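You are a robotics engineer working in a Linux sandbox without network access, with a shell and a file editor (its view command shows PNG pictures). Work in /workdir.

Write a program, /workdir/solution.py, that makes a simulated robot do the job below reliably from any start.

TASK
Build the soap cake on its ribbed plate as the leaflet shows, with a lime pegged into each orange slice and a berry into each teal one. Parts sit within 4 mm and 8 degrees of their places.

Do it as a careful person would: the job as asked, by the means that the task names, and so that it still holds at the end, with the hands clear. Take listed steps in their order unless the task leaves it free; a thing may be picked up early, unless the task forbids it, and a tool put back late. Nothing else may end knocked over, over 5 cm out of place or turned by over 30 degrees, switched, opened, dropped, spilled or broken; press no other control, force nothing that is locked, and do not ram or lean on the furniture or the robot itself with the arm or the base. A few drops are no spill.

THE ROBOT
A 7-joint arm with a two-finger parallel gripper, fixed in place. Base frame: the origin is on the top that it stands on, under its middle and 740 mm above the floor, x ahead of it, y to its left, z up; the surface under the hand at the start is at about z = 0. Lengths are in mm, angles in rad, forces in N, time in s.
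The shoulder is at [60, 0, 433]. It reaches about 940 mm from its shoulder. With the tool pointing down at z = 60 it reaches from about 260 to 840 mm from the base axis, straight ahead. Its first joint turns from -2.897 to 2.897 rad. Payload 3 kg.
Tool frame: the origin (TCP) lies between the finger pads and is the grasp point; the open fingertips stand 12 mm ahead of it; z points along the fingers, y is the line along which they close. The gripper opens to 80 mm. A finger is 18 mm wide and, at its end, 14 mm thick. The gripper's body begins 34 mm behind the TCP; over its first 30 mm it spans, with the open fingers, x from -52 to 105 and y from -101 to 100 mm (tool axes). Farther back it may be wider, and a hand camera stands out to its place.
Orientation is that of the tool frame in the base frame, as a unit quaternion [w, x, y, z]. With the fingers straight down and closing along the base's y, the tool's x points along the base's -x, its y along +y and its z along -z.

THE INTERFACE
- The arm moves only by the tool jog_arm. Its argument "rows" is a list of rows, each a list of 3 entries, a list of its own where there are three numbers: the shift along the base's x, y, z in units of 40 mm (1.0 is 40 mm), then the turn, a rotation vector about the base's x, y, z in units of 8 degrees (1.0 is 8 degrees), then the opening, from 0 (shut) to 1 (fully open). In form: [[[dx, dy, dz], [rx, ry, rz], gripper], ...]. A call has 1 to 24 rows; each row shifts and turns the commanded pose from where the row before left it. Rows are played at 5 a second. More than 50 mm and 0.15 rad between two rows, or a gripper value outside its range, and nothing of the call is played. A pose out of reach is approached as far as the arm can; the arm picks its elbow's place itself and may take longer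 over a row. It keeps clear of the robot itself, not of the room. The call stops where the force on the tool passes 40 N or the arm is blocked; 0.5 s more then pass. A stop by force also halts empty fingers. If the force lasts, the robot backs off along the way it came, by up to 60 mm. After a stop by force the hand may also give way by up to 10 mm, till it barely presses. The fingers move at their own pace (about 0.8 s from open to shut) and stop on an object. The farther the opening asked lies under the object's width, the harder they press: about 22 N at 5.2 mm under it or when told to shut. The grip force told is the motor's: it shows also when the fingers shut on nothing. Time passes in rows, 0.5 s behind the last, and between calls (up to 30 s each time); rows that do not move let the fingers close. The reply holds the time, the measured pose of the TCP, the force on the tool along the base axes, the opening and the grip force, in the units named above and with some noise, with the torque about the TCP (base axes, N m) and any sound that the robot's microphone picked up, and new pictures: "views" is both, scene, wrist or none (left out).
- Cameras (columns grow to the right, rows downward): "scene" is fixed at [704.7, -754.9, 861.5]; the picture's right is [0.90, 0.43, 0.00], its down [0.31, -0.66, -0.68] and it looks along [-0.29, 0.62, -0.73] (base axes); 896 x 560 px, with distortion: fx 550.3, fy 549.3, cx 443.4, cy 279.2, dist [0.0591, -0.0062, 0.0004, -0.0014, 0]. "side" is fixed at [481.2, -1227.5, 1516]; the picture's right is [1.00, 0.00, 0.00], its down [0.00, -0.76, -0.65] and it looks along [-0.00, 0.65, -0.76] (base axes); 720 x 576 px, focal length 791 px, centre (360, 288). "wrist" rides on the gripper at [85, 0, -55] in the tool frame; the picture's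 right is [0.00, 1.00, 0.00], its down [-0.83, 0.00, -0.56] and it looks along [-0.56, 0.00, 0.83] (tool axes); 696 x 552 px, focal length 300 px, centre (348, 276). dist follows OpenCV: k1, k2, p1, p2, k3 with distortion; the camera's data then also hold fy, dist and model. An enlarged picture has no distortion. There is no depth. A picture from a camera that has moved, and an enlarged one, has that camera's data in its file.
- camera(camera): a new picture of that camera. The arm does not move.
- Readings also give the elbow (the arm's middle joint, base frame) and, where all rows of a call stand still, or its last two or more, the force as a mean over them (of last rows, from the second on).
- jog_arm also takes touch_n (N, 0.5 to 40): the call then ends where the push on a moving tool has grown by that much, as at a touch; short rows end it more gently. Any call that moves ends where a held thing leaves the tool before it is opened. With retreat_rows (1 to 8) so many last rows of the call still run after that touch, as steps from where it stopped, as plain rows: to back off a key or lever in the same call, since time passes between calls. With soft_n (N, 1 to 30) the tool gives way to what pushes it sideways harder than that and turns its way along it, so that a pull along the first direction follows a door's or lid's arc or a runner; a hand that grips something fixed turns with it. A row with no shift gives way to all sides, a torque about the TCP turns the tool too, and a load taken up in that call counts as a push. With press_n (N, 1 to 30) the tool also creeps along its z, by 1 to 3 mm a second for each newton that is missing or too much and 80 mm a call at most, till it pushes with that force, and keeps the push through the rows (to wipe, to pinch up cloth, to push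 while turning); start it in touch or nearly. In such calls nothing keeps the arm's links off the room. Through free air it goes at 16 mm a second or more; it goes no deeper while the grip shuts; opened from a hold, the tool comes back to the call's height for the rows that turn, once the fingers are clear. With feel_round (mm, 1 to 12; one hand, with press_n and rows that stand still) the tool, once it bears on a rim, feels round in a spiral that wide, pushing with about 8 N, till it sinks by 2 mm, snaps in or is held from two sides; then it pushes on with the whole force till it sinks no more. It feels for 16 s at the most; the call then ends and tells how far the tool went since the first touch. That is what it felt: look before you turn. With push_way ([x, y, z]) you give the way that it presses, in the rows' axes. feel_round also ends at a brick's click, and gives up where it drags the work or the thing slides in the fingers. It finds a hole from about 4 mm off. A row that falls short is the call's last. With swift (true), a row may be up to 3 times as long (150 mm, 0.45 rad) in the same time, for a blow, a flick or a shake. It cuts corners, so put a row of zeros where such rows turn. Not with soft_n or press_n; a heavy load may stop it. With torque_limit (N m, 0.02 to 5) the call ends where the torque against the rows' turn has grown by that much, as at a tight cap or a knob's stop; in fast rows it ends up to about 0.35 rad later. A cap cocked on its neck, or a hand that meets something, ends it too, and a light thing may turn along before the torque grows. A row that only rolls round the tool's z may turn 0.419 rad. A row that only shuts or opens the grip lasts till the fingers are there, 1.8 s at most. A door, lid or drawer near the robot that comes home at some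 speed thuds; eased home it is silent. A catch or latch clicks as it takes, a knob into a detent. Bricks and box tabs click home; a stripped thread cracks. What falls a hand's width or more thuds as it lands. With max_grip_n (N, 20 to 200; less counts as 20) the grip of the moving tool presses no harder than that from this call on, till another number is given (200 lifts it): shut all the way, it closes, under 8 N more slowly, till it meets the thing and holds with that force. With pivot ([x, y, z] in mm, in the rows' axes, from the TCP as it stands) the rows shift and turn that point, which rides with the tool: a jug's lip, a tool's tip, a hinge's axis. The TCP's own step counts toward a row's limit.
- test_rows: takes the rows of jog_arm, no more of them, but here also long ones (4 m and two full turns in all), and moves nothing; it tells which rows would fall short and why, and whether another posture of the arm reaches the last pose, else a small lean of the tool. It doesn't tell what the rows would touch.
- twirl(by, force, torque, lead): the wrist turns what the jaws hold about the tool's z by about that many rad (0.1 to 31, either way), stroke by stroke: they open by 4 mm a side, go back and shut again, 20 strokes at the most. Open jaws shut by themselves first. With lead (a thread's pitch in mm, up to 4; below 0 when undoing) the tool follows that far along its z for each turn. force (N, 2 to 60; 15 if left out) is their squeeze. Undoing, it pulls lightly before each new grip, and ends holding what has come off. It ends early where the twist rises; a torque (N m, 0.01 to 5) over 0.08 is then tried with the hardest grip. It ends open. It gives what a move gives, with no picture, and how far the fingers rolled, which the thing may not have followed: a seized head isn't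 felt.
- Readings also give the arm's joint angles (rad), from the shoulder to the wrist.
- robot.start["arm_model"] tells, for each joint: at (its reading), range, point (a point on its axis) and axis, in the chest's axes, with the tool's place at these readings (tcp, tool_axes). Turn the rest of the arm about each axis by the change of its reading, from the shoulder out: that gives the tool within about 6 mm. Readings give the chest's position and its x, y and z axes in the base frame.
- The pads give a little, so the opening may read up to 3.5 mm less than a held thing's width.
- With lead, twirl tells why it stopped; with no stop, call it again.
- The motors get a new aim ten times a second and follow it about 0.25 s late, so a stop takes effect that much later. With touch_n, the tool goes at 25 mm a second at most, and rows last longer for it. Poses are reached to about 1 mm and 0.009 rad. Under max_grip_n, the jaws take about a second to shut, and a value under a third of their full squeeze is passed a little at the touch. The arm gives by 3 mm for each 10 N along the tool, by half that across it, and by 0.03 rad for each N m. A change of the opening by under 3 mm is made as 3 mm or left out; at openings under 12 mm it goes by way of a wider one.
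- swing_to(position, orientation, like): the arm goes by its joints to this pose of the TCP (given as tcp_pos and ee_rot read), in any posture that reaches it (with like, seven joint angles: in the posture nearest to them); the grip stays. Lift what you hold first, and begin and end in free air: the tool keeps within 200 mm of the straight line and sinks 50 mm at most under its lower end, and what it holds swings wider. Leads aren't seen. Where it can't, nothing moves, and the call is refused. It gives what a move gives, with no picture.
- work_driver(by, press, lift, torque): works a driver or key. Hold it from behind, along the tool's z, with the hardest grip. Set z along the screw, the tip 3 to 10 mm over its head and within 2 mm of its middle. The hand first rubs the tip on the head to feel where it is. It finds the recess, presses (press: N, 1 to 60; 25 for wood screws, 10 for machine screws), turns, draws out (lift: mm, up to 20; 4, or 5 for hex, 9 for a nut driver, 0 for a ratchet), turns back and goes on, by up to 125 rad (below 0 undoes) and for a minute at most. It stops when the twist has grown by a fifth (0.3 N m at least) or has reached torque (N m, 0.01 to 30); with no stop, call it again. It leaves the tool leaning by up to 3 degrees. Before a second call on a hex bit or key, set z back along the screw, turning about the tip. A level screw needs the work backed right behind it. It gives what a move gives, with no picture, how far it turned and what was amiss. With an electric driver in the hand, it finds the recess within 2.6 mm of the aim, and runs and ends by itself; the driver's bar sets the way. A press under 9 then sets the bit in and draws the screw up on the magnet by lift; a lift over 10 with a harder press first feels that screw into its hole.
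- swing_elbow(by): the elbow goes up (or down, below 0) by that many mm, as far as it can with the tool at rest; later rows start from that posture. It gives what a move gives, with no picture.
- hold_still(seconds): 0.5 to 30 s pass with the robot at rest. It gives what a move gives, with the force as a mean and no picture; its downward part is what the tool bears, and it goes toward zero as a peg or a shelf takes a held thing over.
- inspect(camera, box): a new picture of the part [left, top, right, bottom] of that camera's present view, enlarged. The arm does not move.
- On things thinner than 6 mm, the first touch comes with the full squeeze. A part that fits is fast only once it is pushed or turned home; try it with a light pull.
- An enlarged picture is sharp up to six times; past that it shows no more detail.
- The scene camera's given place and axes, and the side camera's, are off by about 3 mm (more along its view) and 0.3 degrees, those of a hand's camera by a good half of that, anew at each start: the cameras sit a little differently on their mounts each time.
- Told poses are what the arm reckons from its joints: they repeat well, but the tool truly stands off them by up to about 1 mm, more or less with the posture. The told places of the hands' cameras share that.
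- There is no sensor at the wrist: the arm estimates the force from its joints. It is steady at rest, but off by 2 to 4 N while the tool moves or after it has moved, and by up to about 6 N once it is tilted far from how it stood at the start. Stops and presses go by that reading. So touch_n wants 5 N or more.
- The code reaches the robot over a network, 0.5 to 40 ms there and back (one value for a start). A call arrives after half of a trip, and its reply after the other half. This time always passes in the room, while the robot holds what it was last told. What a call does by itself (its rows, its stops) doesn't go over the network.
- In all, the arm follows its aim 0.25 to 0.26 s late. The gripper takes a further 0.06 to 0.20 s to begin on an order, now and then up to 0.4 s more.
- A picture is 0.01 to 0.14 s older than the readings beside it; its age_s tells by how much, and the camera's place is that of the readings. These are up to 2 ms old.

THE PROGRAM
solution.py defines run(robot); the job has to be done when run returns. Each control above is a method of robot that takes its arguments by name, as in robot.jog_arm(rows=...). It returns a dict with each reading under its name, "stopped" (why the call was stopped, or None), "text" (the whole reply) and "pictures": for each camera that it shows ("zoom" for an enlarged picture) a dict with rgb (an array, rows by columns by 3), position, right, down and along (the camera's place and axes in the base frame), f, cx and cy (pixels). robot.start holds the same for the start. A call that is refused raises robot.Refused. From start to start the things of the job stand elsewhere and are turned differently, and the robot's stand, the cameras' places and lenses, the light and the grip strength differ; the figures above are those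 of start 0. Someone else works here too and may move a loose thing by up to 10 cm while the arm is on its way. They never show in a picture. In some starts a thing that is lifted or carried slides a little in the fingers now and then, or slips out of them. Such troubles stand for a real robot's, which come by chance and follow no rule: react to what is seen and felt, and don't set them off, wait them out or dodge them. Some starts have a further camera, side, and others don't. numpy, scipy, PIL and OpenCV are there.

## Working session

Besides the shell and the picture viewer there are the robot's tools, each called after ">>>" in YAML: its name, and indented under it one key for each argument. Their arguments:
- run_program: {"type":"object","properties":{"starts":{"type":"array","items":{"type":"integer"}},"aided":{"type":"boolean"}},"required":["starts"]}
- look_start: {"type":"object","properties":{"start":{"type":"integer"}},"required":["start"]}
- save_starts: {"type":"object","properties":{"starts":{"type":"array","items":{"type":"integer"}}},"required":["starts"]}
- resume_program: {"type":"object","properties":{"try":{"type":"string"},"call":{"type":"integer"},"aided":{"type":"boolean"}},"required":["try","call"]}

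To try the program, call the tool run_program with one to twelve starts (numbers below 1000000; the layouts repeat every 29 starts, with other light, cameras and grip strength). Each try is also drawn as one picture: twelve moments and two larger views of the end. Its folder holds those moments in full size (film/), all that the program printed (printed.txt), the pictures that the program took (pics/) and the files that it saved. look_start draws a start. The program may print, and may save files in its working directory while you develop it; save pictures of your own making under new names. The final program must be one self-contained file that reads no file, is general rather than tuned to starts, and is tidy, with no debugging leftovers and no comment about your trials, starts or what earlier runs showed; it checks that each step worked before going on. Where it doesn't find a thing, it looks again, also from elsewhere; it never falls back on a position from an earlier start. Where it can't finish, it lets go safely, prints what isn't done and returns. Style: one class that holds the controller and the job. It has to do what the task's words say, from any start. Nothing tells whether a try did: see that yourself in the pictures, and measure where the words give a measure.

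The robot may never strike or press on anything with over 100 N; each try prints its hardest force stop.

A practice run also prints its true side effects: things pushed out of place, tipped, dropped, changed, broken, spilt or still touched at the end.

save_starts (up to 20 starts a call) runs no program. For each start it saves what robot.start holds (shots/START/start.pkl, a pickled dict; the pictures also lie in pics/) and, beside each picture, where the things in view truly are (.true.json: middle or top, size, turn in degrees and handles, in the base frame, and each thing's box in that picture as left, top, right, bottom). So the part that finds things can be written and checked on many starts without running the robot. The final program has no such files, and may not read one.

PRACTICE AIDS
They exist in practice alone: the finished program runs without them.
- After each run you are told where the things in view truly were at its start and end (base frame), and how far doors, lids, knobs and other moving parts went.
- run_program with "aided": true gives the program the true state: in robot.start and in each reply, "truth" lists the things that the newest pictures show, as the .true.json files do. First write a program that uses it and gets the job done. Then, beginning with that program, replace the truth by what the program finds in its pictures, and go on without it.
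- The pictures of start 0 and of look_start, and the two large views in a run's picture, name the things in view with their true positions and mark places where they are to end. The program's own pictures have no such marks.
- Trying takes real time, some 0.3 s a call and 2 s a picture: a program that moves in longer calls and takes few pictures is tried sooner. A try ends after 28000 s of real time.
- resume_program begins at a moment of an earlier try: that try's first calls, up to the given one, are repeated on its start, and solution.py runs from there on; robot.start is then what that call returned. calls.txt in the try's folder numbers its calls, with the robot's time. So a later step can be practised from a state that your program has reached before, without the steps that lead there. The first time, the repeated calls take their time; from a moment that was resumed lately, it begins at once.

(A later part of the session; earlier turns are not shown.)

```bash
cd /workdir; ls; ls tmp | head -100; wc -l src/*.py; cat solution.py
```

```text
pics
runs
shots
solution.py
src
src_015
src_017
src_021
src_023
src_025
src_026
src_026b
src_027
src_029
src_030
src_031
start0
tmp
__pycache__
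a.log
a1.py
a10.py
a11.py
a12.py
a13.py
a14.py
a2.py
a3.py
a4.py
a5.py
a6.py
a7.py
a8.py
a9.py
an_probe.py
an_probe2.py
an_ref.py
b.log
build.sh
bundle.py
cake.py
cal.py
cal0.pkl
cal1.pkl
cal12.pkl
cal17.pkl
cal2.pkl
cal2.py
cal21.pkl
cal22.pkl
cal24.pkl
cal25.pkl
cal27.pkl
cal28.pkl
cal6.pkl
cal7.pkl
cand2.pkl
cand24.pkl
dbg.py
dev_near.py
dev_probe.py
dev_probe2.py
dev_probe3.py
dev_probe4.py
dev_run.py
dev_survey.py
dev_watch.py
e1.py
e2.py
e20.py
e21.py
e22.py
e3.py
e4.py
e5.py
e6.py
ed.py
ends.py
ev.py
ev2.py
ev3.py
final_030.py
geo.py
he3.npy
he_all.pkl
hm.py
kin.py
leaf.py
lg.py
lint.py
m0.png
m1.png
m2.png
mot.py
o1.txt
o2.txt
p1.py
p10.py
p11.py
p12.py
p13.py
p14.py
p15.py
p16.py
p17.py
p18.py
p19.py
p2.py
p3.py
p4.py
p5.py
p6.py
p7.py
p8.py
p9.py
pads.pkl
pl.py
probe2.pkl
  285 src/1_base.py
  441 src/2_vision.py
  144 src/3_plan.py
  295 src/4_grasp.py
  284 src/5_robot.py
  358 src/6_job.py
    4 src/9_run.py
 1811 total
import sys; sys.path.insert(0,'/workdir/tmp')
from dev_run import run
```

```bash
cd /workdir; cat src/4_grasp.py
```

```text
# ---------------------------------------------------------------- planning grasps

def farthest(points, axis):
    """The spot of a shape that lies farthest out along an axis."""
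    extent = points @ axis
    return points[extent > extent.max() - 0.3].mean(0)


def pinch(centre, axis, width, cost):
    """A way to pinch a part: the two spots that the pads touch, the line along which they close, and a cost."""
    axis = unit(np.array(axis))
    return centre + np.outer((-0.5, 0.5), width * axis), axis, cost


def lime_pinches():
    """By the faces, from tip to tip, or from the peg's end to the rind; a lime that lies flat is not quite level."""
    body, _, peg = SHAPES["lime"]
    faces = ((0, 29.5, 0), (9, 28, 1.5), (-9, 28, 1.5), (0, 32.5, 3), (8, 31, 4), (-8, 31, 4),
             (15, 26, 6), (-15, 26, 6), (17, 24.5, 9), (-17, 24.5, 9))
    lines = [pinch((0, y, z), X, 12.9 - abs(y) / 18, cost) for y, z, cost in faces]
    for skew, z in lattice(np.array([12, -12, 20, -20]) * DEG, (29.5, 32)):
        lines.append(pinch((0, 0, z), carry(turn(Z, skew), X), 12.9 + 18 * abs(np.sin(skew)), 12 * abs(skew) + z - 28))
    for axis in unit(lattice((0, 0.07, -0.07), [1], (0, 0.2, -0.2, 0.4, -0.4))):
        lines.append((np.array([farthest(body, -axis), farthest(body, axis)]), axis, 1 + 6 * abs(axis[1] * axis[2])))
    for axis in unit(lattice((0, 0.1, -0.1), (0, 0.27, -0.27, 0.58, -0.58, 1, -1), [1])):
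        lines.append((np.array([farthest(peg, -axis), farthest(body, axis)]), axis, 1 + 3 * axis[1] ** 2))
    return lines


def slice_pinches():
    """Top to bottom, across the wide end, from the narrow end or a flank to the far side, or corner to corner."""
    lines = [pinch((4, 0, 20), Z, 39.6, 0.3)]
    for z, extra in ((24.5, 0), (31, 0.2), (34.5, 0.5), (12, 0.6)):
        lines += [pinch((0, 0, z), X, 52.7, extra), pinch((20.7, 0, z), Y, 59, 1 + extra)]
        lines += [pinch((10.3, 4.3 * side, z), (0.382, 0.924 * side, 0), 54.5, 0.6 + extra) for side in (1, -1)]
    for side, z, angle in lattice((1, -1), (28, 36.5), (37, 40, 43.5)):
        corners = np.array([(-26.4, -10.05 * side, z), (20.7, 29.5 * side, z)])
        lines.append((corners, carry(turn(Z, side * angle * DEG), X), 6))
    return lines


def pinches(kind):
    if kind == "lime":
        return lime_pinches()
    if kind in SLICES:
        return slice_pinches()
    heights, width = {"core": ((51.7, 29), 54.3), "berry": ((22.5,), 19.8), "cream": ((19,), 32)}[kind]
    lines = [pinch((0, 0, z), axis, width, 0) for z in heights for axis in ring(1, 0, 20)[:10]]
    if kind == "berry":
        lines += [pinch((0, 0, 22.5), axis, 21, 2.5) for rise in (0.35, 0.7) for axis in ring(1, rise, 16)]
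        lines.append(pinch((0, 0, 16.5), Z, 33, 1.5))
    return lines


def grasp_table(kind, lines):
    """Grasps along lines, from every side and with various spots of the pads: the part's poses in the tool frame,
    the widths and the costs."""
    rim = lattice(np.linspace(-1, 1, 5), [0], [1]) * ((6.4, 0, 9.4) if kind == "lime" else (5, 0, 9))
    spots = np.r_[lattice((-5, 0, 5), [0], (0, 3.5, 6, 8)), lattice((-2.5, 2.5), [0], [8]), rim]
    turns = turn(Y, steps(144 if kind == "lime" else 96 if kind in SLICES else 48))[:, None] @ shift(-spots)
    holds, widths, costs = [], [], []
    for ends, axis, cost in lines:
        ahead = unit(np.cross(np.cross(axis, X if abs(axis[2]) > 0.7 else -Z), axis))
        tools = frame(np.cross(axis, ahead), axis, ahead, ends.mean(0)) @ turns
        options = np.linalg.inv([tools, tools @ turn(Z, np.pi)]).reshape(-1, 4, 4)
        on_pads = (np.abs(carry(options, ends)[..., ::2]) < PAD_REACH).all((1, 2))
        options = options[on_pads & (carry(options, CORNERS[kind])[..., 2].min(1) > -28)]
        holds.append(options)
        widths.append(np.full(len(options), (ends[1] - ends[0]) @ axis))
        costs.append(cost + (length(carry(options, ends.mean(0)) - PAD_MIDDLE) / 7) ** 2)
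    return np.concatenate(holds), np.concatenate(widths), np.concatenate(costs)


GRASPS = {kind: grasp_table(kind, pinches(kind)) for kind in RECIPE}


def squared(kind, hold, width):
    """The hold and the width once the fingers have closed: they turn a lime's faces square to the pads."""
    if kind != "lime" or abs(hold[1, 0]) < 0.8:
        return hold, width
    return turned_in_place(kind, hold, np.cross(hold[:3, 0], Y) / hold[1, 0]), min(width, 12.9)


def hand_room(ground, tools, opening, margin, stride=1):
    """How far the hand could sink before it came too near to the height map or to the robot's own body."""
    fingers, body = carry(tools, finger_points(opening, stride)), carry(tools, BODY_SKIN[::2 * stride - 1])
    room = np.minimum(headroom(ground, fingers, margin), headroom(ground, body, margin + 5) - margin / 5)
    room -= FINGER_GAP
    return np.minimum(room, hand_body_room(tools, opening, stride))


def lean_cost(tools):
    """Grows as the hand leans, most where one finger or the camera gets low."""
    lean, slant, camera_dip = np.pi - tilt(tools), np.abs(tools[..., 2, 1]), np.maximum(-tools[..., 2, 0], 0)
    cost = (lean / (45 * DEG)) ** 2 + (slant / 0.3) ** 2 + 0.6 * camera_dip
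    return np.where((lean < 82 * DEG) & (slant < 0.43), cost, np.inf)


def drop_cost(height):
    """Grows with the height over its goal at which a part is let go."""
    height = np.maximum(height, 0)
    return 0.1 * height + (height / 6) ** 2


def rough_costs(maps, tools, widths, drop):
    """Quick costs of hand poses, infinite for those that are plainly blocked or out of reach."""
    span = carry(tools, -207 * Z) - SHOULDER
    axial = (span * tools[:, :3, 2]).sum(1)
    stretch = np.hypot(axial, np.sqrt(length(span) ** 2 - axial ** 2) - 88)
    facing = (unit(span * [1, 1, 0]) * tools[:, :3, 0]).sum(1)
    costs = lean_cost(tools) + (np.maximum(stretch - 675, 0) / 22) ** 2 + 0.05 * (1 + facing)
    costs[stretch > 716] = np.inf
    misgivings = sum(np.maximum(4 - length(carry(tools, 40 * np.eye(3)) - carry(failed, 40 * np.eye(3))).max(1) / 5, 0)
                     for failed in maps.failed)
    costs += np.where(misgivings < 7, misgivings, np.inf)
    hopeful = np.flatnonzero(np.isfinite(costs))
    for first in range(0, len(hopeful), 2000):
        batch = hopeful[first:first + 2000]
        room = hand_room(maps.low, tools[batch], np.broadcast_to(widths, costs.shape)[batch] + 6, 1, 7)
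        costs[batch[room < -drop]] = np.inf
    return costs


def on_way(way, heights):
    """The shifts at given heights on a way, which is given by its shifts from the lowest up."""
    return np.stack([np.interp(heights, way[:, 2], way[:, axis]) for axis in (0, 1)] + [heights], -1)


def ways_out(maps, tool, opening, load, up, slants):
    """Clear ways from a pose to a hover over it, plumb or slanting away from the robot."""
    points = hand_points(opening, load)
    lift = max(HOVER, TRAVEL_GAP - headroom(maps.high, carry(tool, points), TRAVEL_MARGIN))
    aside, heights = unit(np.cross(tool[:3, 1], Z)), lift * np.linspace(0.1, 1, 20) ** 2
    aside *= np.sign(aside @ (tool[:3, 3] - SHOULDER))
    for low, high in slants:
        way = np.cumsum([0 * up, LAST_STRETCH * (up + low * aside), (lift - LAST_STRETCH) * (up + high * aside)], 0)
        tools = shift(on_way(way, heights)) @ tool
        path = carry(tools, points)
        if hand_body_room(tools, opening).min() < 0 or body_room(path[5:]).min() < BODY_GAP:
            continue
        if not way[:, :2].any() or (all(headroom(maps.low, path, 2) > np.minimum(heights - 2, FINGER_GAP))
                                    and headroom(maps.high, path[-1], TRAVEL_MARGIN) > 4):
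            yield way


def approach(maps, tool, width, load, drop=0, free=False):
    """How the hand comes down to a pose, or to within a drop of it: plumb or, if free to, aslant. None if it cannot."""
    # Fingers that close along a slope need a wider opening to pass a part on a plumb way.
    plumb_gap = 5 + 2 * (12 - load[:, 2].min()) * abs(tool[2, 1] / tool[2, 2])
    options = []
    for cost, margin, gap in ((0, 7, 26), (0.15, 6, 14), (0.5, 4, 10), (1.0, 2, 8), (2.0, 1, 6)):
        opening = min(width + gap, 80)
        raised = max(-hand_room(maps.low, tool, np.array([width, opening]), margin).min(), 0)
        if raised <= drop and (free or opening - width >= plumb_gap):
            options.append((cost + drop_cost(raised), opening, raised))
    if not options:
        return None
    cost, opening, raised = min(options)
    tool = shift(Z * raised) @ tool
    joints = best_posture(maps.low, tool, maps.near)
    if joints is None:
        return None
    up = Z if opening - width >= plumb_gap else (Z - tool[2, 1] * tool[:3, 1]) / (1 - tool[2, 1] ** 2)
    for way in ways_out(maps, tool, opening, load, up, SLANTS if free else SLANTS[:1]):
        hover = best_posture(maps.high, shift(way[-1]) @ tool, joints, 3.0)
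        change = np.inf if hover is None else np.abs(hover - joints).max()
        if change < 1.3:
            cost += 0.5 * awkwardness(joints) + length(way[-1, :2]) / way[-1, 2] + 8 * max(change - 0.6, 0)
            return Record(tool=tool, opening=opening, raised=raised, way=way, hover=hover, cost=cost)
    return None


def make_goals(poses, drop, give=0.0, floor=-np.inf):
    """Poses for a part, the height and the lean at which it may be let go, and the level of a top under the fingers."""
    return Record(poses=poses, drop=drop, give=give, floor=floor)


def tippings(goals):
    """The angles by which a part may be off its goal about the pinch line when it is let go, and their costs."""
    shares = np.linspace(-1, 1, 7) if goals.give else np.zeros(1)
    return shares * goals.give, 2 * shares ** 2


def delivery_costs(holds, goals):
    """The least that it can cost to let go of a part at the goals, for each of many holds."""
    least, grasps = np.full(len(holds), np.inf), np.linalg.inv(holds)
    for angle, extra in zip(*tippings(goals)):
        tools = goals.poses[0] @ turn(holds[:, 1, :3] * angle) @ grasps
        raised = goals.floor + FINGER_GAP - tools[:, 2, 3] + np.abs(tools[:, 2, :3]) @ (9, 0, 12)
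        least = np.where(raised <= goals.drop, np.minimum(least, lean_cost(tools) + drop_cost(raised) + extra), least)
    return least


def delivery_options(maps, kind, hold, width, goals):
    """The most promising poses in which a held part could be let go, each with a quick cost."""
    angles, extras = tippings(goals)
    poses = goals.poses @ turn(hold[1, :3], angles)[:, None]
    lowest = (poses[..., 2, :3] @ CORNERS[kind].T).min(-1)
    poses = (shift((lowest[len(angles) // 2] - lowest)[..., None] * Z) @ poses).reshape(-1, 4, 4)
    costs = rough_costs(maps, poses @ np.linalg.inv(hold), width, goals.drop) + np.repeat(extras, len(goals.poses))
    return [(poses[index], costs[index]) for index in np.argsort(costs)[:24] if np.isfinite(costs[index])]


def best_delivery(maps, kind, hold, width, goals, options=None):
    """The cheapest approach that brings a held part to one of the goals, or None."""
    best = None
    for pose, cost in options or delivery_options(maps, kind, hold, width, goals):
        if best and cost > best.cost - 0.1:
            break
        option = approach(maps, pose @ np.linalg.inv(hold), width, carry(hold, CORNERS[kind]), goals.drop)
        if option and (best is None or option.cost + cost < best.cost):
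            best = Record(**{**vars(option), "cost": option.cost + cost}, goal=pose)
    return best


def best_pick(maps, kind, pose, goals):
    """The cheapest approach to a part with a grasp that can also bring it to one of the goals, or None."""
    if not len(goals.poses):
        return None
    holds, widths, costs = GRASPS[kind]
    usable = np.isfinite(lean_cost(pose[:3, :3] @ np.swapaxes(holds[:, :3, :3], 1, 2)))
    holds, widths, costs = holds[usable], widths[usable], costs[usable]
    later = delivery_costs(holds, goals)
    holds, widths, costs, later = (values[np.isfinite(later)] for values in (holds, widths, costs, later))
    tools = pose @ np.linalg.inv(holds)
    costs = costs + rough_costs(maps, tools, widths, 0)
    best, patience = None, 400
    for index in np.argsort(costs + later)[:np.isfinite(costs).sum()]:
        if patience < 0 or best and costs[index] + later[index] > best.cost - 0.3:
            break
        roomy = hand_room(maps.low, tools[index], widths[index] + 6, 1) >= 0
        options = roomy and delivery_options(maps, kind, holds[index], widths[index], goals)
        pick = options and approach(maps, tools[index], widths[index], carry(holds[index], CORNERS[kind]), free=True)
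        delivery = pick and best_delivery(maps, kind, holds[index], widths[index], goals, options)
        patience -= (1 if options else 0.1) * (10 if best else 1)
        if delivery and (best is None or costs[index] + pick.cost + delivery.cost < best.cost):
            best = Record(**{**vars(pick), "cost": costs[index] + pick.cost + delivery.cost},
                          hold=holds[index], width=widths[index], goals=goals, delivery=delivery)
    return best


def free_spots(maps):
    """A few places on the mat, within easy reach, away from the cake and with the most room round them."""
    level = maps.low.height[::5, ::5]
    places = maps.low.origin + 5 * np.moveaxis(np.indices(level.shape), 0, -1)
    flat, room = (5 * cv2.distanceTransform(mask.astype(np.uint8), cv2.DIST_L2, 5)
                  for mask in (level == MAT_TOP, level <= MAT_TOP))
    score = np.minimum(room, 130) - 0.5 * np.maximum(np.abs(length(places - SHOULDER[:2]) - 470) - 100, 0)
    score[(flat < 42) | (length(places - maps.plate[:2, 3]) < CAKE_SHADOW + 15)] = -np.inf
    spots = []
    while len(spots) < 3 and np.isfinite(score.max()):
        spots.append(np.r_[places.reshape(-1, 2)[score.argmax()], MAT_TOP])
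        score[length(places - spots[-1][:2]) < 70] = -np.inf
    return np.array(spots).reshape(-1, 3)


def resting_goals(kind, rest, spots, give=0.0):
    """Goals for a part that is to rest in a given way on one of the spots, with several headings."""
    lying = rest @ shift(-MIDDLE[kind])
    lying = shift(-Z * carry(lying, CORNERS[kind])[:, 2].min()) @ lying
    poses = (shift(spots)[:, None] @ turn(Z, steps(8)) @ lying).reshape(-1, 4, 4)
    return make_goals(poses, TABLE_DROP, give)


def table_goals(maps, kind, most_tilt):
    """Goals for laying a part on the mat, the most upright first; a lying one may be let go at a lean."""
    spots = free_spots(maps)
    for rest in RESTS[kind]:
        for roll in steps(10 if kind in ROUND and tilt(rest) > 0 else 2 if kind == "lime" else 1):
            if tilt(rest) < most_tilt:
                yield resting_goals(kind, rest @ turn(Z, roll), spots, TABLE_GIVE * (abs(rest[0, 2]) > 0.5))


def last_resort_goals(maps, kind, hold):
    """Goals for a part that hangs askew in the fingers: it is set on the mat as it is, and left to settle."""
    yield resting_goals(kind, turn(X, np.pi) @ shift(-hold[:3, 3]) @ hold, free_spots(maps), TABLE_GIVE)


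def variants(kind, pose):
    """The poses in which a part looks the same as in the given one."""
    return pose @ turn(Z, steps(36 if kind in ROUND else 2 if kind == "lime" else 1))


def sits_in(part, slot):
    return (part.kind == slot.kind and length(middle(part.kind, part.pose) - middle(slot.kind, slot.pose)) < 3
            and tilt(part.pose) < 6 * DEG and (slot.base is not None or part.pose[2, 3] < slot.pose[2, 3] + 1.3)
            and (variants(slot.kind, slot.pose)[:, :3, 0] @ part.pose[:3, 0]).max() > np.cos(6 * DEG))


def is_vacant(ground, slot):
    body = SHAPES[slot.kind][0]
    inner = np.concatenate([body * [share, share, 1] for share in (0.1, 0.35, 0.6, 0.8)])
    return headroom(ground, carry(slot.pose, inner), 0) > -6
```

```bash
cd /workdir; cat src/6_job.py; cat tmp/q44.py; cat tmp/dev_near.py; cat tmp/dev_run.py
```

```text
    # ------------------------------------------------------------ choosing the next move

    def part_in(self, slot):
        return next((part for part in self.parts if sits_in(part, slot)), None)

    def empty_slots(self):
        return sorted((slot for slot in self.slots if not self.part_in(slot)), key=lambda slot: RECIPE.index(slot.kind))

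    def loose_parts(self):
        return besides(self.parts, [self.part_in(slot) for slot in self.slots])

    def maps(self, without=()):
        return Record(low=self.ground(without), high=self.airspace(), near=self.joints, failed=self.failed,
                      plate=self.plate)

    def cake_goals(self, maps, kind, pose):
        """Goals on the cake for a part that is due, the best kind first."""
        empty = self.empty_slots()
        vacant = [slot for slot in empty if is_vacant(maps.low, slot)]
        slots = [slot for slot in vacant if slot.kind == kind == empty[0].kind]
        if not slots:
            return
        poses = np.concatenate([variants(kind, slot.pose) for slot in slots])
        if kind not in TOPPINGS:
            yield from (make_goals(poses, drop) for drop in (0, 8))
            return
        floor = poses[:, 2, 3].min() + PEG_LENGTH
        yield make_goals(poses, 5, 0, floor)
        if kind != "lime" or pose[2, 3] > floor - 20 and tilt(pose) < 30 * DEG:
            yield make_goals(poses, PEG_DROP, PEG_GIVE, floor)
            return
        # A lime that can only be held by its tips goes crosswise into a hole and is set right with a second grasp.
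        for slots in (slots, [slot for slot in vacant if slot.kind == "berry"]):
            poses = np.reshape([slot.pose @ turn(Z, steps(24)) for slot in slots], (-1, 4, 4))
            yield make_goals(poses, PEG_DROP, PEG_GIVE, floor)

    def plan_onto_cake(self, part, maps):
        picks = (best_pick(maps, part.kind, part.pose, goals) for goals in self.cake_goals(maps, part.kind, part.pose))
        return next(filter(None, picks), None)

    def plan_regrasp(self, part, maps):
        """A pick that lays a part on the mat so that the next grasp can finish it, or at least more upright."""
        kind, spots = part.kind, free_spots(maps)
        for rest in RESTS[kind]:
            goals = resting_goals(kind, rest, spots)
            if tilt(rest) < tilt(part.pose) + 15 * DEG and best_pick(maps, kind, part.pose, goals):
                sequels = [self.plan_onto_cake(Record(kind=kind, pose=pose), maps) for pose in goals.poses[:16]]
                costs = np.array([sequel.cost if sequel else np.inf for sequel in sequels])
                goals.poses = goals.poses[:16][costs < costs.min() + 1.5]
                pick = best_pick(maps, kind, part.pose, goals)
                if pick:
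                    return pick
        lower = table_goals(maps, kind, tilt(part.pose) - 20 * DEG)
        return next(filter(None, (best_pick(maps, kind, part.pose, goals) for goals in lower)), None)

    def plan_set_aside(self, part, maps):
        """A pick that moves a part, lying as it does, to a free spot."""
        spots = free_spots(maps)
        spots = spots[length(spots - part.pose[:3, 3]) > 60]
        goals = resting_goals(part.kind, shift(-part.pose[:3, 3]) @ part.pose, spots)
        return best_pick(maps, part.kind, part.pose, goals)

    def in_the_way(self, part, pegged_too=False):
        """The loose, later or, if asked, pegged parts that keep the hand from a part, or that part from its place."""
        settled = [other for other in besides(self.parts, self.loose_parts())
                   if RECIPE.index(other.kind) <= RECIPE.index("core" if pegged_too else part.kind)]
        maps = self.maps(besides(self.parts, settled))
        pick = not pegged_too and self.plan_onto_cake(part, maps) or self.plan_set_aside(part, maps)
        if not pick:
            return []
        load, void = carry(pick.hold, CORNERS[part.kind]), blank_ground(part.pose[:3, 3], -1000)
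        points = np.concatenate([carry(end.tool, hand_points(end.opening, np.r_[load, (load + load.mean(0)) / 2]))
                                 for end in (pick, pick.delivery)])
        return [other for other in besides(self.parts, settled + [part])
                if headroom(with_parts(void, [other]), points, 4) < FINGER_GAP]

    def attempts(self, due):
        """Planners with their parts: straight onto the cake, else for a regrasp, else to make room."""
        lying = [part for part in self.loose_parts() if part.kind in TOPPINGS and tilt(part.pose) > 60 * DEG]
        shaded = [part for part in lying if length((part.pose - self.plate)[:2, 3]) < CAKE_SHADOW]
        fallen = [part for part in shaded if part.pose[2, 3] > PLATE_FLOOR + SLICE_HEIGHT - 5]
        for part in shaded if len(self.empty_slots()) > 15 else besides(fallen, due):
            yield self.plan_set_aside, part
            yield from ((self.plan_set_aside, other) for other in self.in_the_way(part))
        for part in due:
            yield self.plan_onto_cake, part
            if not besides([part], lying):
                yield self.plan_regrasp, part
        yield from ((self.plan_regrasp, part) for part in besides(due, lying))
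        yield from ((self.plan_set_aside, other) for part in due for other in self.in_the_way(part))
        yield from ((self.plan_set_aside, part) for part in due)
        yield from ((self.plan_set_aside, other) for part in fallen for other in self.in_the_way(part, pegged_too=True))

    def next_pick(self):
        """The part to take next and how. Awkward parts go first, while there is a choice of places."""
        kind = self.empty_slots()[0].kind
        due = sorted((part for part in self.loose_parts() if part.kind == kind),
                     key=lambda part: (part.pose[2, 3] < 45, -round(tilt(part.pose), 1), -length(part.pose[:2, 3])))
        for planner, part in self.attempts(due):
            plan = planner(part, self.maps([part]))
            if plan:
                return part, plan
        self.failed, self.parts = [], besides(self.parts, due)
        self.study([Record(kind=kind, place=middle(kind, part.pose), views=[]) for part in due])
        raise RuntimeError(f"no grasp for any {kind} part")

    # ------------------------------------------------------------ picking and placing

    def fit_closely(self, kind, pose, information, slack):
        """Fits a part to one enlarged view. Returns its pose and the fit's support."""
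        view = self.zoom(middle(kind, pose), REACH[kind] + 18)
        return fit([view], kind, pose, information, slack) if view else (pose, 0.0)

    def check_reach(self, tool):
        if "would fall short" in self.robot.test_rows(rows=self.rows_to(tool, 40)[:24])["text"]:
            self.failed.append(tool)
            raise RuntimeError("the arm cannot go straight down here")

    def descend(self, tool, stages, way=np.zeros((1, 3))):
        """Goes down to a pose in stages of (height over it, mm a row). Returns how far over it the hand ends."""
        for height, step in stages:
            if not self.glide(shift(on_way(way, height)) @ tool, step, touch_n=TOUCH_FORCE):
                break
        return self.tool[2, 3] - tool[2, 3]

    def withdraw(self, *shifts):
        for pose in shift(shifts) @ self.tool:
            self.glide(pose, 12)

    def hover(self, plan):
        try:
            self.travel(plan.hover)
        except RuntimeError:
            if not self.load_lost():
                self.failed.append(plan.tool)
            raise

    def reach_for(self, part, plan):
        """Looks at a part from above and brings the open fingers down round it."""
        self.set_grip(plan.opening)
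        self.hover(plan)
        self.rest()
        pose, support = self.fit_closely(part.kind, part.pose, trust([5, 5, 0.3, 0.3, 0.3, 10]), 6.0)
        if support < 0.4:
            self.failed.append(plan.tool)
            self.forget(part)
            self.search(part.pose[:3, 3])
            raise RuntimeError(f"the {part.kind} part does not show where it was")
        moved, part.pose = length(middle(part.kind, pose) - middle(part.kind, part.pose)), pose
        tool = pose @ np.linalg.inv(plan.hold)
        if moved > 3 or length(turn_between(tool, plan.tool)) > 8 * DEG and part.kind not in ROUND:
            raise RuntimeError(f"the {part.kind} part has shifted")
        self.check_reach(tool)
        self.forget(part)
        if self.descend(tool, ((35, 5), (LAST_STRETCH, 3), (0, 1.5), (0, 1.5)), plan.way) > 2.5:
            self.give_up(part, plan)

    def give_up(self, part, plan):
        self.failed.append(plan.tool)
        self.set_grip(plan.opening)
        self.withdraw(*plan.way[1:])
        self.search(part.pose[:3, 3])
        raise RuntimeError(f"the fingers missed the {part.kind} part")

    def pick(self, part, plan):
        """Takes a part and lifts it."""
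        self.reach_for(part, plan)
        self.set_grip(0)
        hold = np.linalg.inv(self.tool) @ part.pose
        hold[1, 3] = plan.hold[1, 3]
        hold, width = squared(part.kind, hold, plan.width)
        if not width - 6 < self.reading["width"] < plan.width + 2.5:
            self.give_up(part, plan)
        self.load = Record(kind=part.kind, hold=hold, width=width, gauge=self.reading["width"], tries=0,
                           goals=[Record(**{**vars(plan.goals), "drop": plan.goals.drop + 1.5})])
        self.withdraw(*plan.way[1:])
        self.check_load()

    def check_load(self):
        """Measures how the load lies in the fingers, or searches for it if it has slipped out."""
        load = self.load
        self.rest()
        if abs(self.reading["width"] - load.gauge) > 1.5:
            self.rest(2.0)
        load.gauge = self.reading["width"]
        if load.gauge < EMPTY_WIDTH:
            self.load, place = None, self.tool[:3, 3]
            self.unsure |= length((self.tool - self.plate)[:2, 3]) < 180
            self.set_grip(80)
            self.search(place)
            raise RuntimeError(f"the {load.kind} part slipped out of the fingers")
        pose = self.tool @ load.hold
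        view = self.zoom(middle(load.kind, pose), REACH[load.kind] + 18)
        if view:
            load.hold = np.linalg.inv(view.tool) @ fit_in_hand(view, load.kind, view.tool @ load.hold)

    def deliver(self):
        """Carries the load to where it was picked for or, failing that, to a free spot, and lets go of it there."""
        load, maps = self.load, self.maps()
        load.tries += 1
        options = chain(load.goals if load.tries < 4 else [], table_goals(maps, load.kind, np.pi),
                        last_resort_goals(maps, load.kind, load.hold))
        plan = next(filter(None, (best_delivery(maps, load.kind, load.hold, load.width, goals) for goals in options)),
                    None)
        if plan is None:
            raise RuntimeError(f"no place to put the {load.kind} part")
        planned = load.hold
        try:
            self.hover(plan)
        finally:
            self.check_load()
        if distance_between(load.kind, planned, load.hold) > 4:
            raise RuntimeError(f"the {load.kind} part slid in the fingers")
        goal = plan.goal
        slot = min(self.slots, key=lambda slot: length((slot.pose - goal)[:3, 3]))
        slot = slot if length((slot.pose - goal)[:3, 3]) < 9 else None
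        if slot and slot.base:
            view = self.zoom(carry(slot.pose, Z * PEG_LENGTH), 25)
            self.measure_holes([slot], [view] if view else [], 0.3)
            goal[:3, 3] = slot.pose[:3, 3]
        self.lower(goal, plan.raised, maps.low, NUDGES[load.kind in TOPPINGS] if slot else [(0, 0)])
        self.set_grip(plan.opening)
        self.load = None
        self.withdraw(Z * HOVER)
        self.rest()
        if slot:
            self.confirm(load.kind, goal)
        else:
            self.find_again(load.kind, middle(load.kind, goal))

    def lower(self, goal, raised, ground, nudges):
        """Sets the load gently into its seat; where it meets an edge, it is lifted and tried a little aside."""
        load = self.load
        entry = max(-headroom(ground, carry(goal, CORNERS[load.kind]), 4), raised)
        axes = goal if load.kind in SLICES else upright_axes(self.tool)
        self.check_reach(shift(Z * raised) @ goal @ np.linalg.inv(load.hold))
        for nudge in nudges:
            tool = shift(axes[:3, :2] @ nudge) @ goal @ np.linalg.inv(load.hold)
            stages = [(height, step) for height, step in ((entry + 9, 5), (entry + 3, 2))
                      if height < self.tool[2, 3] - tool[2, 3] + 1]
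            short = self.descend(tool, stages + [(raised or -0.7, 1.5)])
            seated = short < (max(9.5, raised + 1.1) if load.kind in TOPPINGS else raised + 1.6)
            seated |= nudge is nudges[-1] and short < 5
            if seated and abs(self.reading["width"] - load.gauge) < 1.5:
                return
            self.withdraw(Z * 4)
            self.check_load()
        self.failed.append(tool)
        self.unsure = True
        self.withdraw(Z * HOVER)
        raise RuntimeError(f"the {load.kind} part does not go into its place")

    # ------------------------------------------------------------ checking the work

    def confirm(self, kind, pose):
        """Looks whether the part that was let go is in its slot; if it is not, searches for it."""
        place = middle(kind, pose)
        if kind in HOLES:
            hole = carry(pose, HOLES[kind])
            seen = locate_hole([view for view in [self.zoom(hole, 30)] if view], hole, (3, 3, 0.1))
            pose = None if seen is None else shift(seen - hole) @ pose
        else:
            upright = shift(pose[:3, 3]) @ turn(Z, np.arctan2(pose[1, 0], pose[0, 0]))
            pose, support = self.fit_closely(kind, upright, trust([1, 1, 1, 2, 2, 10]), 4.0)
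            pose = pose if support > 0.4 else None
        if pose is None:
            self.unsure = True
            self.find_again(kind, place)
            raise RuntimeError(f"the {kind} part does not show in its place")
        self.parts.append(Record(kind=kind, pose=pose))
        self.unsure |= all(slot.kind != kind for slot in self.empty_slots())

    def measure_holes(self, slots, views, height_doubt):
        """Moves toppings' places, and the parts under them, to the holes that the views show.

        Returns the parts whose holes do not show. What all holes stand too high or too low by is the camera's error.
        """
        bases, unseen = [self.part_in(slot.base) for slot in slots], []
        for slot, base in zip(slots, bases):
            hole = carry(base.pose, HOLES[base.kind])
            seen = locate_hole(views, hole, (3, 3, height_doubt))
            if seen is None:
                unseen.append(base)
            else:
                base.pose, slot.pose[:3, 3] = shift(seen - hole) @ base.pose, seen - Z * PEG_LENGTH
        found = besides(bases, unseen)
        error = np.median([base.pose[2, 3] - PLATE_FLOOR for base in found] + [0])
        for base in found:
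            base.pose = shift(-Z * error) @ base.pose
        return unseen

    def inspect(self):
        """Looks the cake over from three sides, measuring the open holes and the toppings."""
        centre, count = carry(self.plate, Z * (PLATE_FLOOR + SLICE_HEIGHT)), len(self.parts)
        views = [view for view in (self.zoom(centre, 95) for _ in self.tour(centre, 3, 220, (58, 72), 1.0)) if view]
        if len(views) < 2:
            raise RuntimeError("the cake cannot be looked over")
        self.unsure = False
        for part in self.parts:
            if part.kind in TOPPINGS and length((part.pose - self.plate)[:2, 3]) < 80:
                part.pose, support = fit(views, part.kind, part.pose, trust([3, 3, 3, 4, 4, 10]), 4.0)
                if support < 0.35:
                    self.forget(part)
        ground = self.ground()
        vacant = [slot for slot in self.slots if slot.base and self.part_in(slot.base) and is_vacant(ground, slot)]
        self.parts = besides(self.parts, self.measure_holes(vacant, views, 1))
        if len(self.parts) < count:
            self.search(centre)

    # ------------------------------------------------------------ the job

    def step(self):
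        """Does the one thing that the state of the work calls for. True once the cake is complete."""
        if self.load:
            return self.deliver()
        if not self.slots:
            return self.survey()
        empty = self.empty_slots()
        due = empty[0].kind if empty else None
        lost = [kind for kind in RECIPE if self.missing(kind)]
        if self.unsure:
            return self.inspect()
        if lost and (self.searches == 0 or due in lost and all(part.kind != due for part in self.loose_parts())):
            places = carry(self.mat, [(0, 0, 0), (280, 0, 0), (-280, 0, 0), (0, 200, 0), (0, -200, 0)])
            self.search(places[self.searches % len(places)])
            if any(self.missing(kind) for kind in lost):
                raise RuntimeError(f"not found yet: {', '.join(filter(self.missing, RECIPE))}")
        elif empty:
            self.pick(*self.next_pick())
        return not empty

    def let_go(self):
        """Puts a load down where that is safe, else straight below, and lifts the hand clear."""
        for _ in range(2):
            if self.load:
                self.load.goals = []
                with suppress(RuntimeError):
                    self.deliver()
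        if self.load:
            self.glide(shift(-Z * self.tool[2, 3]) @ self.tool, 1.5, touch_n=TOUCH_FORCE)
            self.set_grip(self.reading["width"] + 12)
        self.withdraw(Z * HOVER)

    def build(self):
        """Works step by step until the cake is complete, or until many steps have brought it no further."""
        idle, fewest = 0, np.inf
        while idle < MOST_IDLE_STEPS:
            try:
                if self.step():
                    print("The cake is complete.")
                    return
            except (RuntimeError, ValueError, self.robot.Refused) as setback:
                print(f"Setback: {setback}.")
            idle += 1
            if self.slots and len(self.empty_slots()) < fewest:
                idle, fewest = 0, len(self.empty_slots())
        self.let_go()
        print("Not done:", ", ".join(slot.kind for slot in self.empty_slots()) or "the cake could not be checked")
from q42 import *
b=state('034',198,149); lime=min(b.known('lime'),key=lambda p:p.pose[0,3]); b.failed=[]
M=b.maps([lime])
for psi in (30,40,45,50,55,60,-60,-70):
  for z in (26,29.5):
    holds,w,c=grasp_table('lime',[pinch((0,0,z),carry(turn(Z,psi*DEG),X)+Z*s,46*abs(np.sin(psi*DEG))+2,0) for s in (0,)])
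    T=lime.pose@np.linalg.inv(holds); ok=np.isfinite(lean_cost(T)); T,w,holds=T[ok],w[ok],holds[ok]
    f=headroom(M.low,carry(T,finger_points(w+6,3)),1)-1
    bd=headroom(M.low,carry(T,BODY_SKIN),6)-1.2; fr=body_room(carry(T,finger_points(w+6,3)))-11; br=body_room(carry(T,BODY_SKIN))-BODY_GAP; r=np.min([f,bd,fr,br],0)
    for name,k in (('up',T[:,2,0]>0),('down',T[:,2,0]<0)):
        i=np.where(k,r,-99).argmax(); print(psi,z,((r>0)&k).sum(),desc(T[i]),np.round([f[i],bd[i],fr[i],br[i]],1),carry(holds[i],(0,0,z)))
"""probe: survey, then only set aside the toppings near the stand"""
import sys; sys.path.insert(0,'/workdir/tmp')
import dev_run
def near(b,cake): return [p for p in b.parts if p.kind=='lime' and cake.middle(p.kind,p.pose)[0]<200 and -110<cake.middle(p.kind,p.pose)[1]<100]
def prepare(b,cake,log):
    def attempts(due):
        for p in near(b,cake):
            yield b.plan_set_aside,p
            yield from ((b.plan_set_aside,o) for o in b.in_the_way(p))
    b.attempts=attempts; b.cake=cake
    orig=cake.CakeBuilder.next_pick
    def next_pick(s):
        for planner,part in attempts([]):
            plan=planner(part,s.maps([part]))
            if plan: return part,plan
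        due=near(s,cake); s.failed,s.parts=[],cake.besides(s.parts,due); s.study([cake.Record(kind='lime',place=cake.middle('lime',p.pose),views=[]) for p in due]); raise RuntimeError('no grasp')
    cake.CakeBuilder.next_pick=next_pick
def run(robot):
    dev_run.run(robot,prepare=prepare,limit=1200,until=lambda s:s.slots and s.searches+(not s.missing('lime')) and not s.load and not near(s,s.cake))
"""dev wrapper: runs cake.CakeBuilder with a log (log.txt), overlays (dbg/) and state pickles"""
import sys,os,time,pickle,traceback,builtins,importlib.util
import numpy as np
def make(robot,opts):
    src=open('/workdir/tmp/cake.py').read(); open('cake_used.py','w').write(src)
    import types; cake=types.ModuleType('cake'); exec(compile(src,'cake_used.py','exec'),cake.__dict__); sys.modules['cake']=cake
    g=cake.__dict__; cv2=cake.cv2; R=cake.Record
    np.set_printoptions(precision=1,suppress=True,linewidth=250)
    os.makedirs('dbg',exist_ok=True); LOG=open('log.txt','w'); SW=open('swings.txt','w'); N=[0]; SET=[]; B=[]
    def log(*a):
        print(f"{B[0].reading['t']:6.0f}",*a,file=LOG,flush=True)
    def pr(*a):
        log('###',*a); SET.append(' '.join(map(str,a)))
    g['print']=pr
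    def slim(v): return R(**{**vars(v),'masks':{},'outlines':{},'image':cv2.imencode('.jpg',v.image,[1,97,cv2.IMWRITE_JPEG_SAMPLING_FACTOR,cv2.IMWRITE_JPEG_SAMPLING_FACTOR_444])[1]})
    def save(tag,**d):
        N[0]+=1; pickle.dump(d,open(f'dbg/{N[0]:03d}_{tag}.pkl','wb')); return f'#{N[0]}'
    def desc(T): return f"{T[:3,3].round()} lean {180-np.degrees(cake.tilt(T)):.0f} cam {np.degrees(np.arcsin(np.clip(T[2,0],-1,1))):.0f} sl {np.degrees(np.arcsin(T[2,1])):.0f}"
    def pdesc(k,T): return f"{k} {cake.middle(k,T)} t{np.degrees(cake.tilt(T)):.0f} h{np.degrees(np.arctan2(T[1,0],T[0,0])):.0f}"
    of,oh,orec=cake.fit,cake.locate_hole,cake.recognise; inner=[0]
    def fit(views,kind,pose,info,slack=6.0):
        r=of(views,kind,pose,info,slack)
        if not inner[0]:
            who=sys._getframe(1).f_code.co_name; who=sys._getframe(2).f_code.co_name if who in('fit_closely','<genexpr>','<listcomp>') else who
            A=views[0].tool[:3,:3] if who=='check_load' else np.eye(3)
            log('  fit',who,kind,save(who,views=[slim(v) for v in views],kind=kind,before=pose,after=r[0],info=info,slack=slack),'d',A.T@(cake.middle(kind,r[0])-cake.middle(kind,pose)),'r',A.T@np.degrees(cake.turn_between(pose,r[0])),f'sup {r[1]:.2f}')
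        return r
    def rec(views,kind,place):
        inner[0]+=1
        try: r=orec(views,kind,place)
        finally: inner[0]-=1
        log('  rec',pdesc(kind,r[0]),f'sup {r[1]:.2f} n{len(views)}',save('rec',views=[slim(v) for v in views],kind=kind,place=place,before=r[0],after=r[0])); return r
    def hole(views,place,doubt):
        r=oh(views,place,doubt); log('  hole',sys._getframe(1).f_code.co_name,save('hole',views=[slim(v) for v in views],place=place,found=r),None if r is None else r-place); return r
    ohand=cake.fit_in_hand
    def hand(view,kind,pose):
        inner[0]+=1
        try: r=ohand(view,kind,pose); sup=of([view],kind,r,np.eye(6)*1e6,1.0)[1]
        finally: inner[0]-=1
        A=view.tool[:3,:3]
        log('  fit check_load',kind,save('hand',views=[slim(view)],kind=kind,before=pose,after=r),'d',A.T@(cake.middle(kind,r)-cake.middle(kind,pose)),'r',A.T@np.degrees(cake.turn_between(pose,r)),f'sup {sup:.2f}'); return r
    g['fit'],g['locate_hole'],g['recognise'],g['fit_in_hand']=fit,hole,rec,hand
    class Dev(cake.CakeBuilder):
        def state(s): return dict(plate=s.plate,mat=s.mat,leaflet=s.leaflet,furniture=R(origin=s.furniture.origin,height=cv2.imencode('.png',np.round(s.furniture.height*10).astype(np.uint16))[1],grown={}),parts=s.parts,slots=s.slots,gains=s.gains,correction=s.correction,mount=s.mount,failed=s.failed,joints=s.joints)
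        def survey(s):
            super().survey(); log('survey',len(s.parts),'plate',s.plate[:2,3],'corr',s.correction[:3,3],'gains',s.gains)
        def next_pick(s):
            tag=save('state',**s.state()); t=time.time(); part,p=super().next_pick()
            log('PICK',pdesc(part.kind,part.pose),f"cost {p.cost:.1f} w{p.width:.0f}/{p.opening:.0f}",desc(p.tool),f'way {p.way[-1,:2].round()}' if p.way[:,:2].any() else '','->',p.delivery.goal[:3,3].round(),f't{np.degrees(cake.tilt(p.delivery.goal)):.0f} l{180-np.degrees(cake.tilt(p.delivery.tool)):.0f} {time.time()-t:.0f}s',tag,'call',CALLS[0]); return part,p
        def set_grip(s,o):
            super().set_grip(o)
            if o==0: log('  closed',s.reading['width'],s.reading['gripper_force'])
        def descend(s,tool,st,*a):
            r=super().descend(tool,st,*a); log('  descend',desc(tool) if sys._getframe(1).f_code.co_name!='reach_for' else '',f'to {st[-1][0]:.1f} short {r:.1f} err',(s.tool[:2,3]-tool[:2,3]),f"{np.degrees(cake.length(cake.turn_between(tool,s.tool))):.1f}deg F",np.array(s.reading['force']),'STOP' if s.reading['stopped'] else ''); return r
        def search(s,place):
            log('SEARCH',place.round(),{k:s.missing(k) for k in cake.RECIPE if s.missing(k)}); super().search(place)
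        def inspect(s):
            log('INSPECT'); return super().inspect()
        def step(s):
            if sum('no grasp' in x for x in SET[-3:])==3 or opts.get('until') and opts['until'](s) or time.time()-T0>opts.get('limit',3600) and not s.load:
                if s.slots: log('CUT',save('state',**s.state()),len(s.empty_slots()))
                SET.append('CUT'); return True
            return super().step()
    CALLS=[0]; T0=time.time()
    class Rob:
        def __getattr__(s,n):
            a=getattr(robot,n)
            if n in('start','Refused'): return a
            def f(**k):
                CALLS[0]+=1
                try: r=a(**k)
                except robot.Refused as e: log('  REFUSED',n,str(e)[:60],B[0].joints.round(2).tolist(),np.round(k.get('like',0),2).tolist()); raise
                if n=='swing_to': print(np.round(B[0].joints,3).tolist(),np.round(k['like'],3).tolist(),np.round(r['joint angles'],3).tolist(),file=SW,flush=True)
                if r.get('stopped') and not(n=='jog_arm' and k.get('touch_n') and 'as much as was asked' in r['stopped']): log('  stopped',n,r['stopped'][:200],r.get('force'))
                if n=='test_rows' and 'would fall short' in r['text']: log('  test_rows',r['text'][:300])
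                return r
            return f
    b=Dev(Rob()); B.append(b); return b,cake,log,SET
def run(robot,**opts):
    t0=time.time(); b,cake,log,SET=make(robot,opts)
    try:
        if opts.get('prepare'): opts['prepare'](b,cake,log)
        b.build()
    except Exception:
        log(traceback.format_exc()); print(traceback.format_exc()[-400:])
    import resource; print(f"{resource.getrusage(0).ru_maxrss//1024}MB {time.time()-t0:.0f}s",len(SET)-1,'setbacks;','CUT' if 'CUT' in SET else SET[-1][:150] if SET else '')
```

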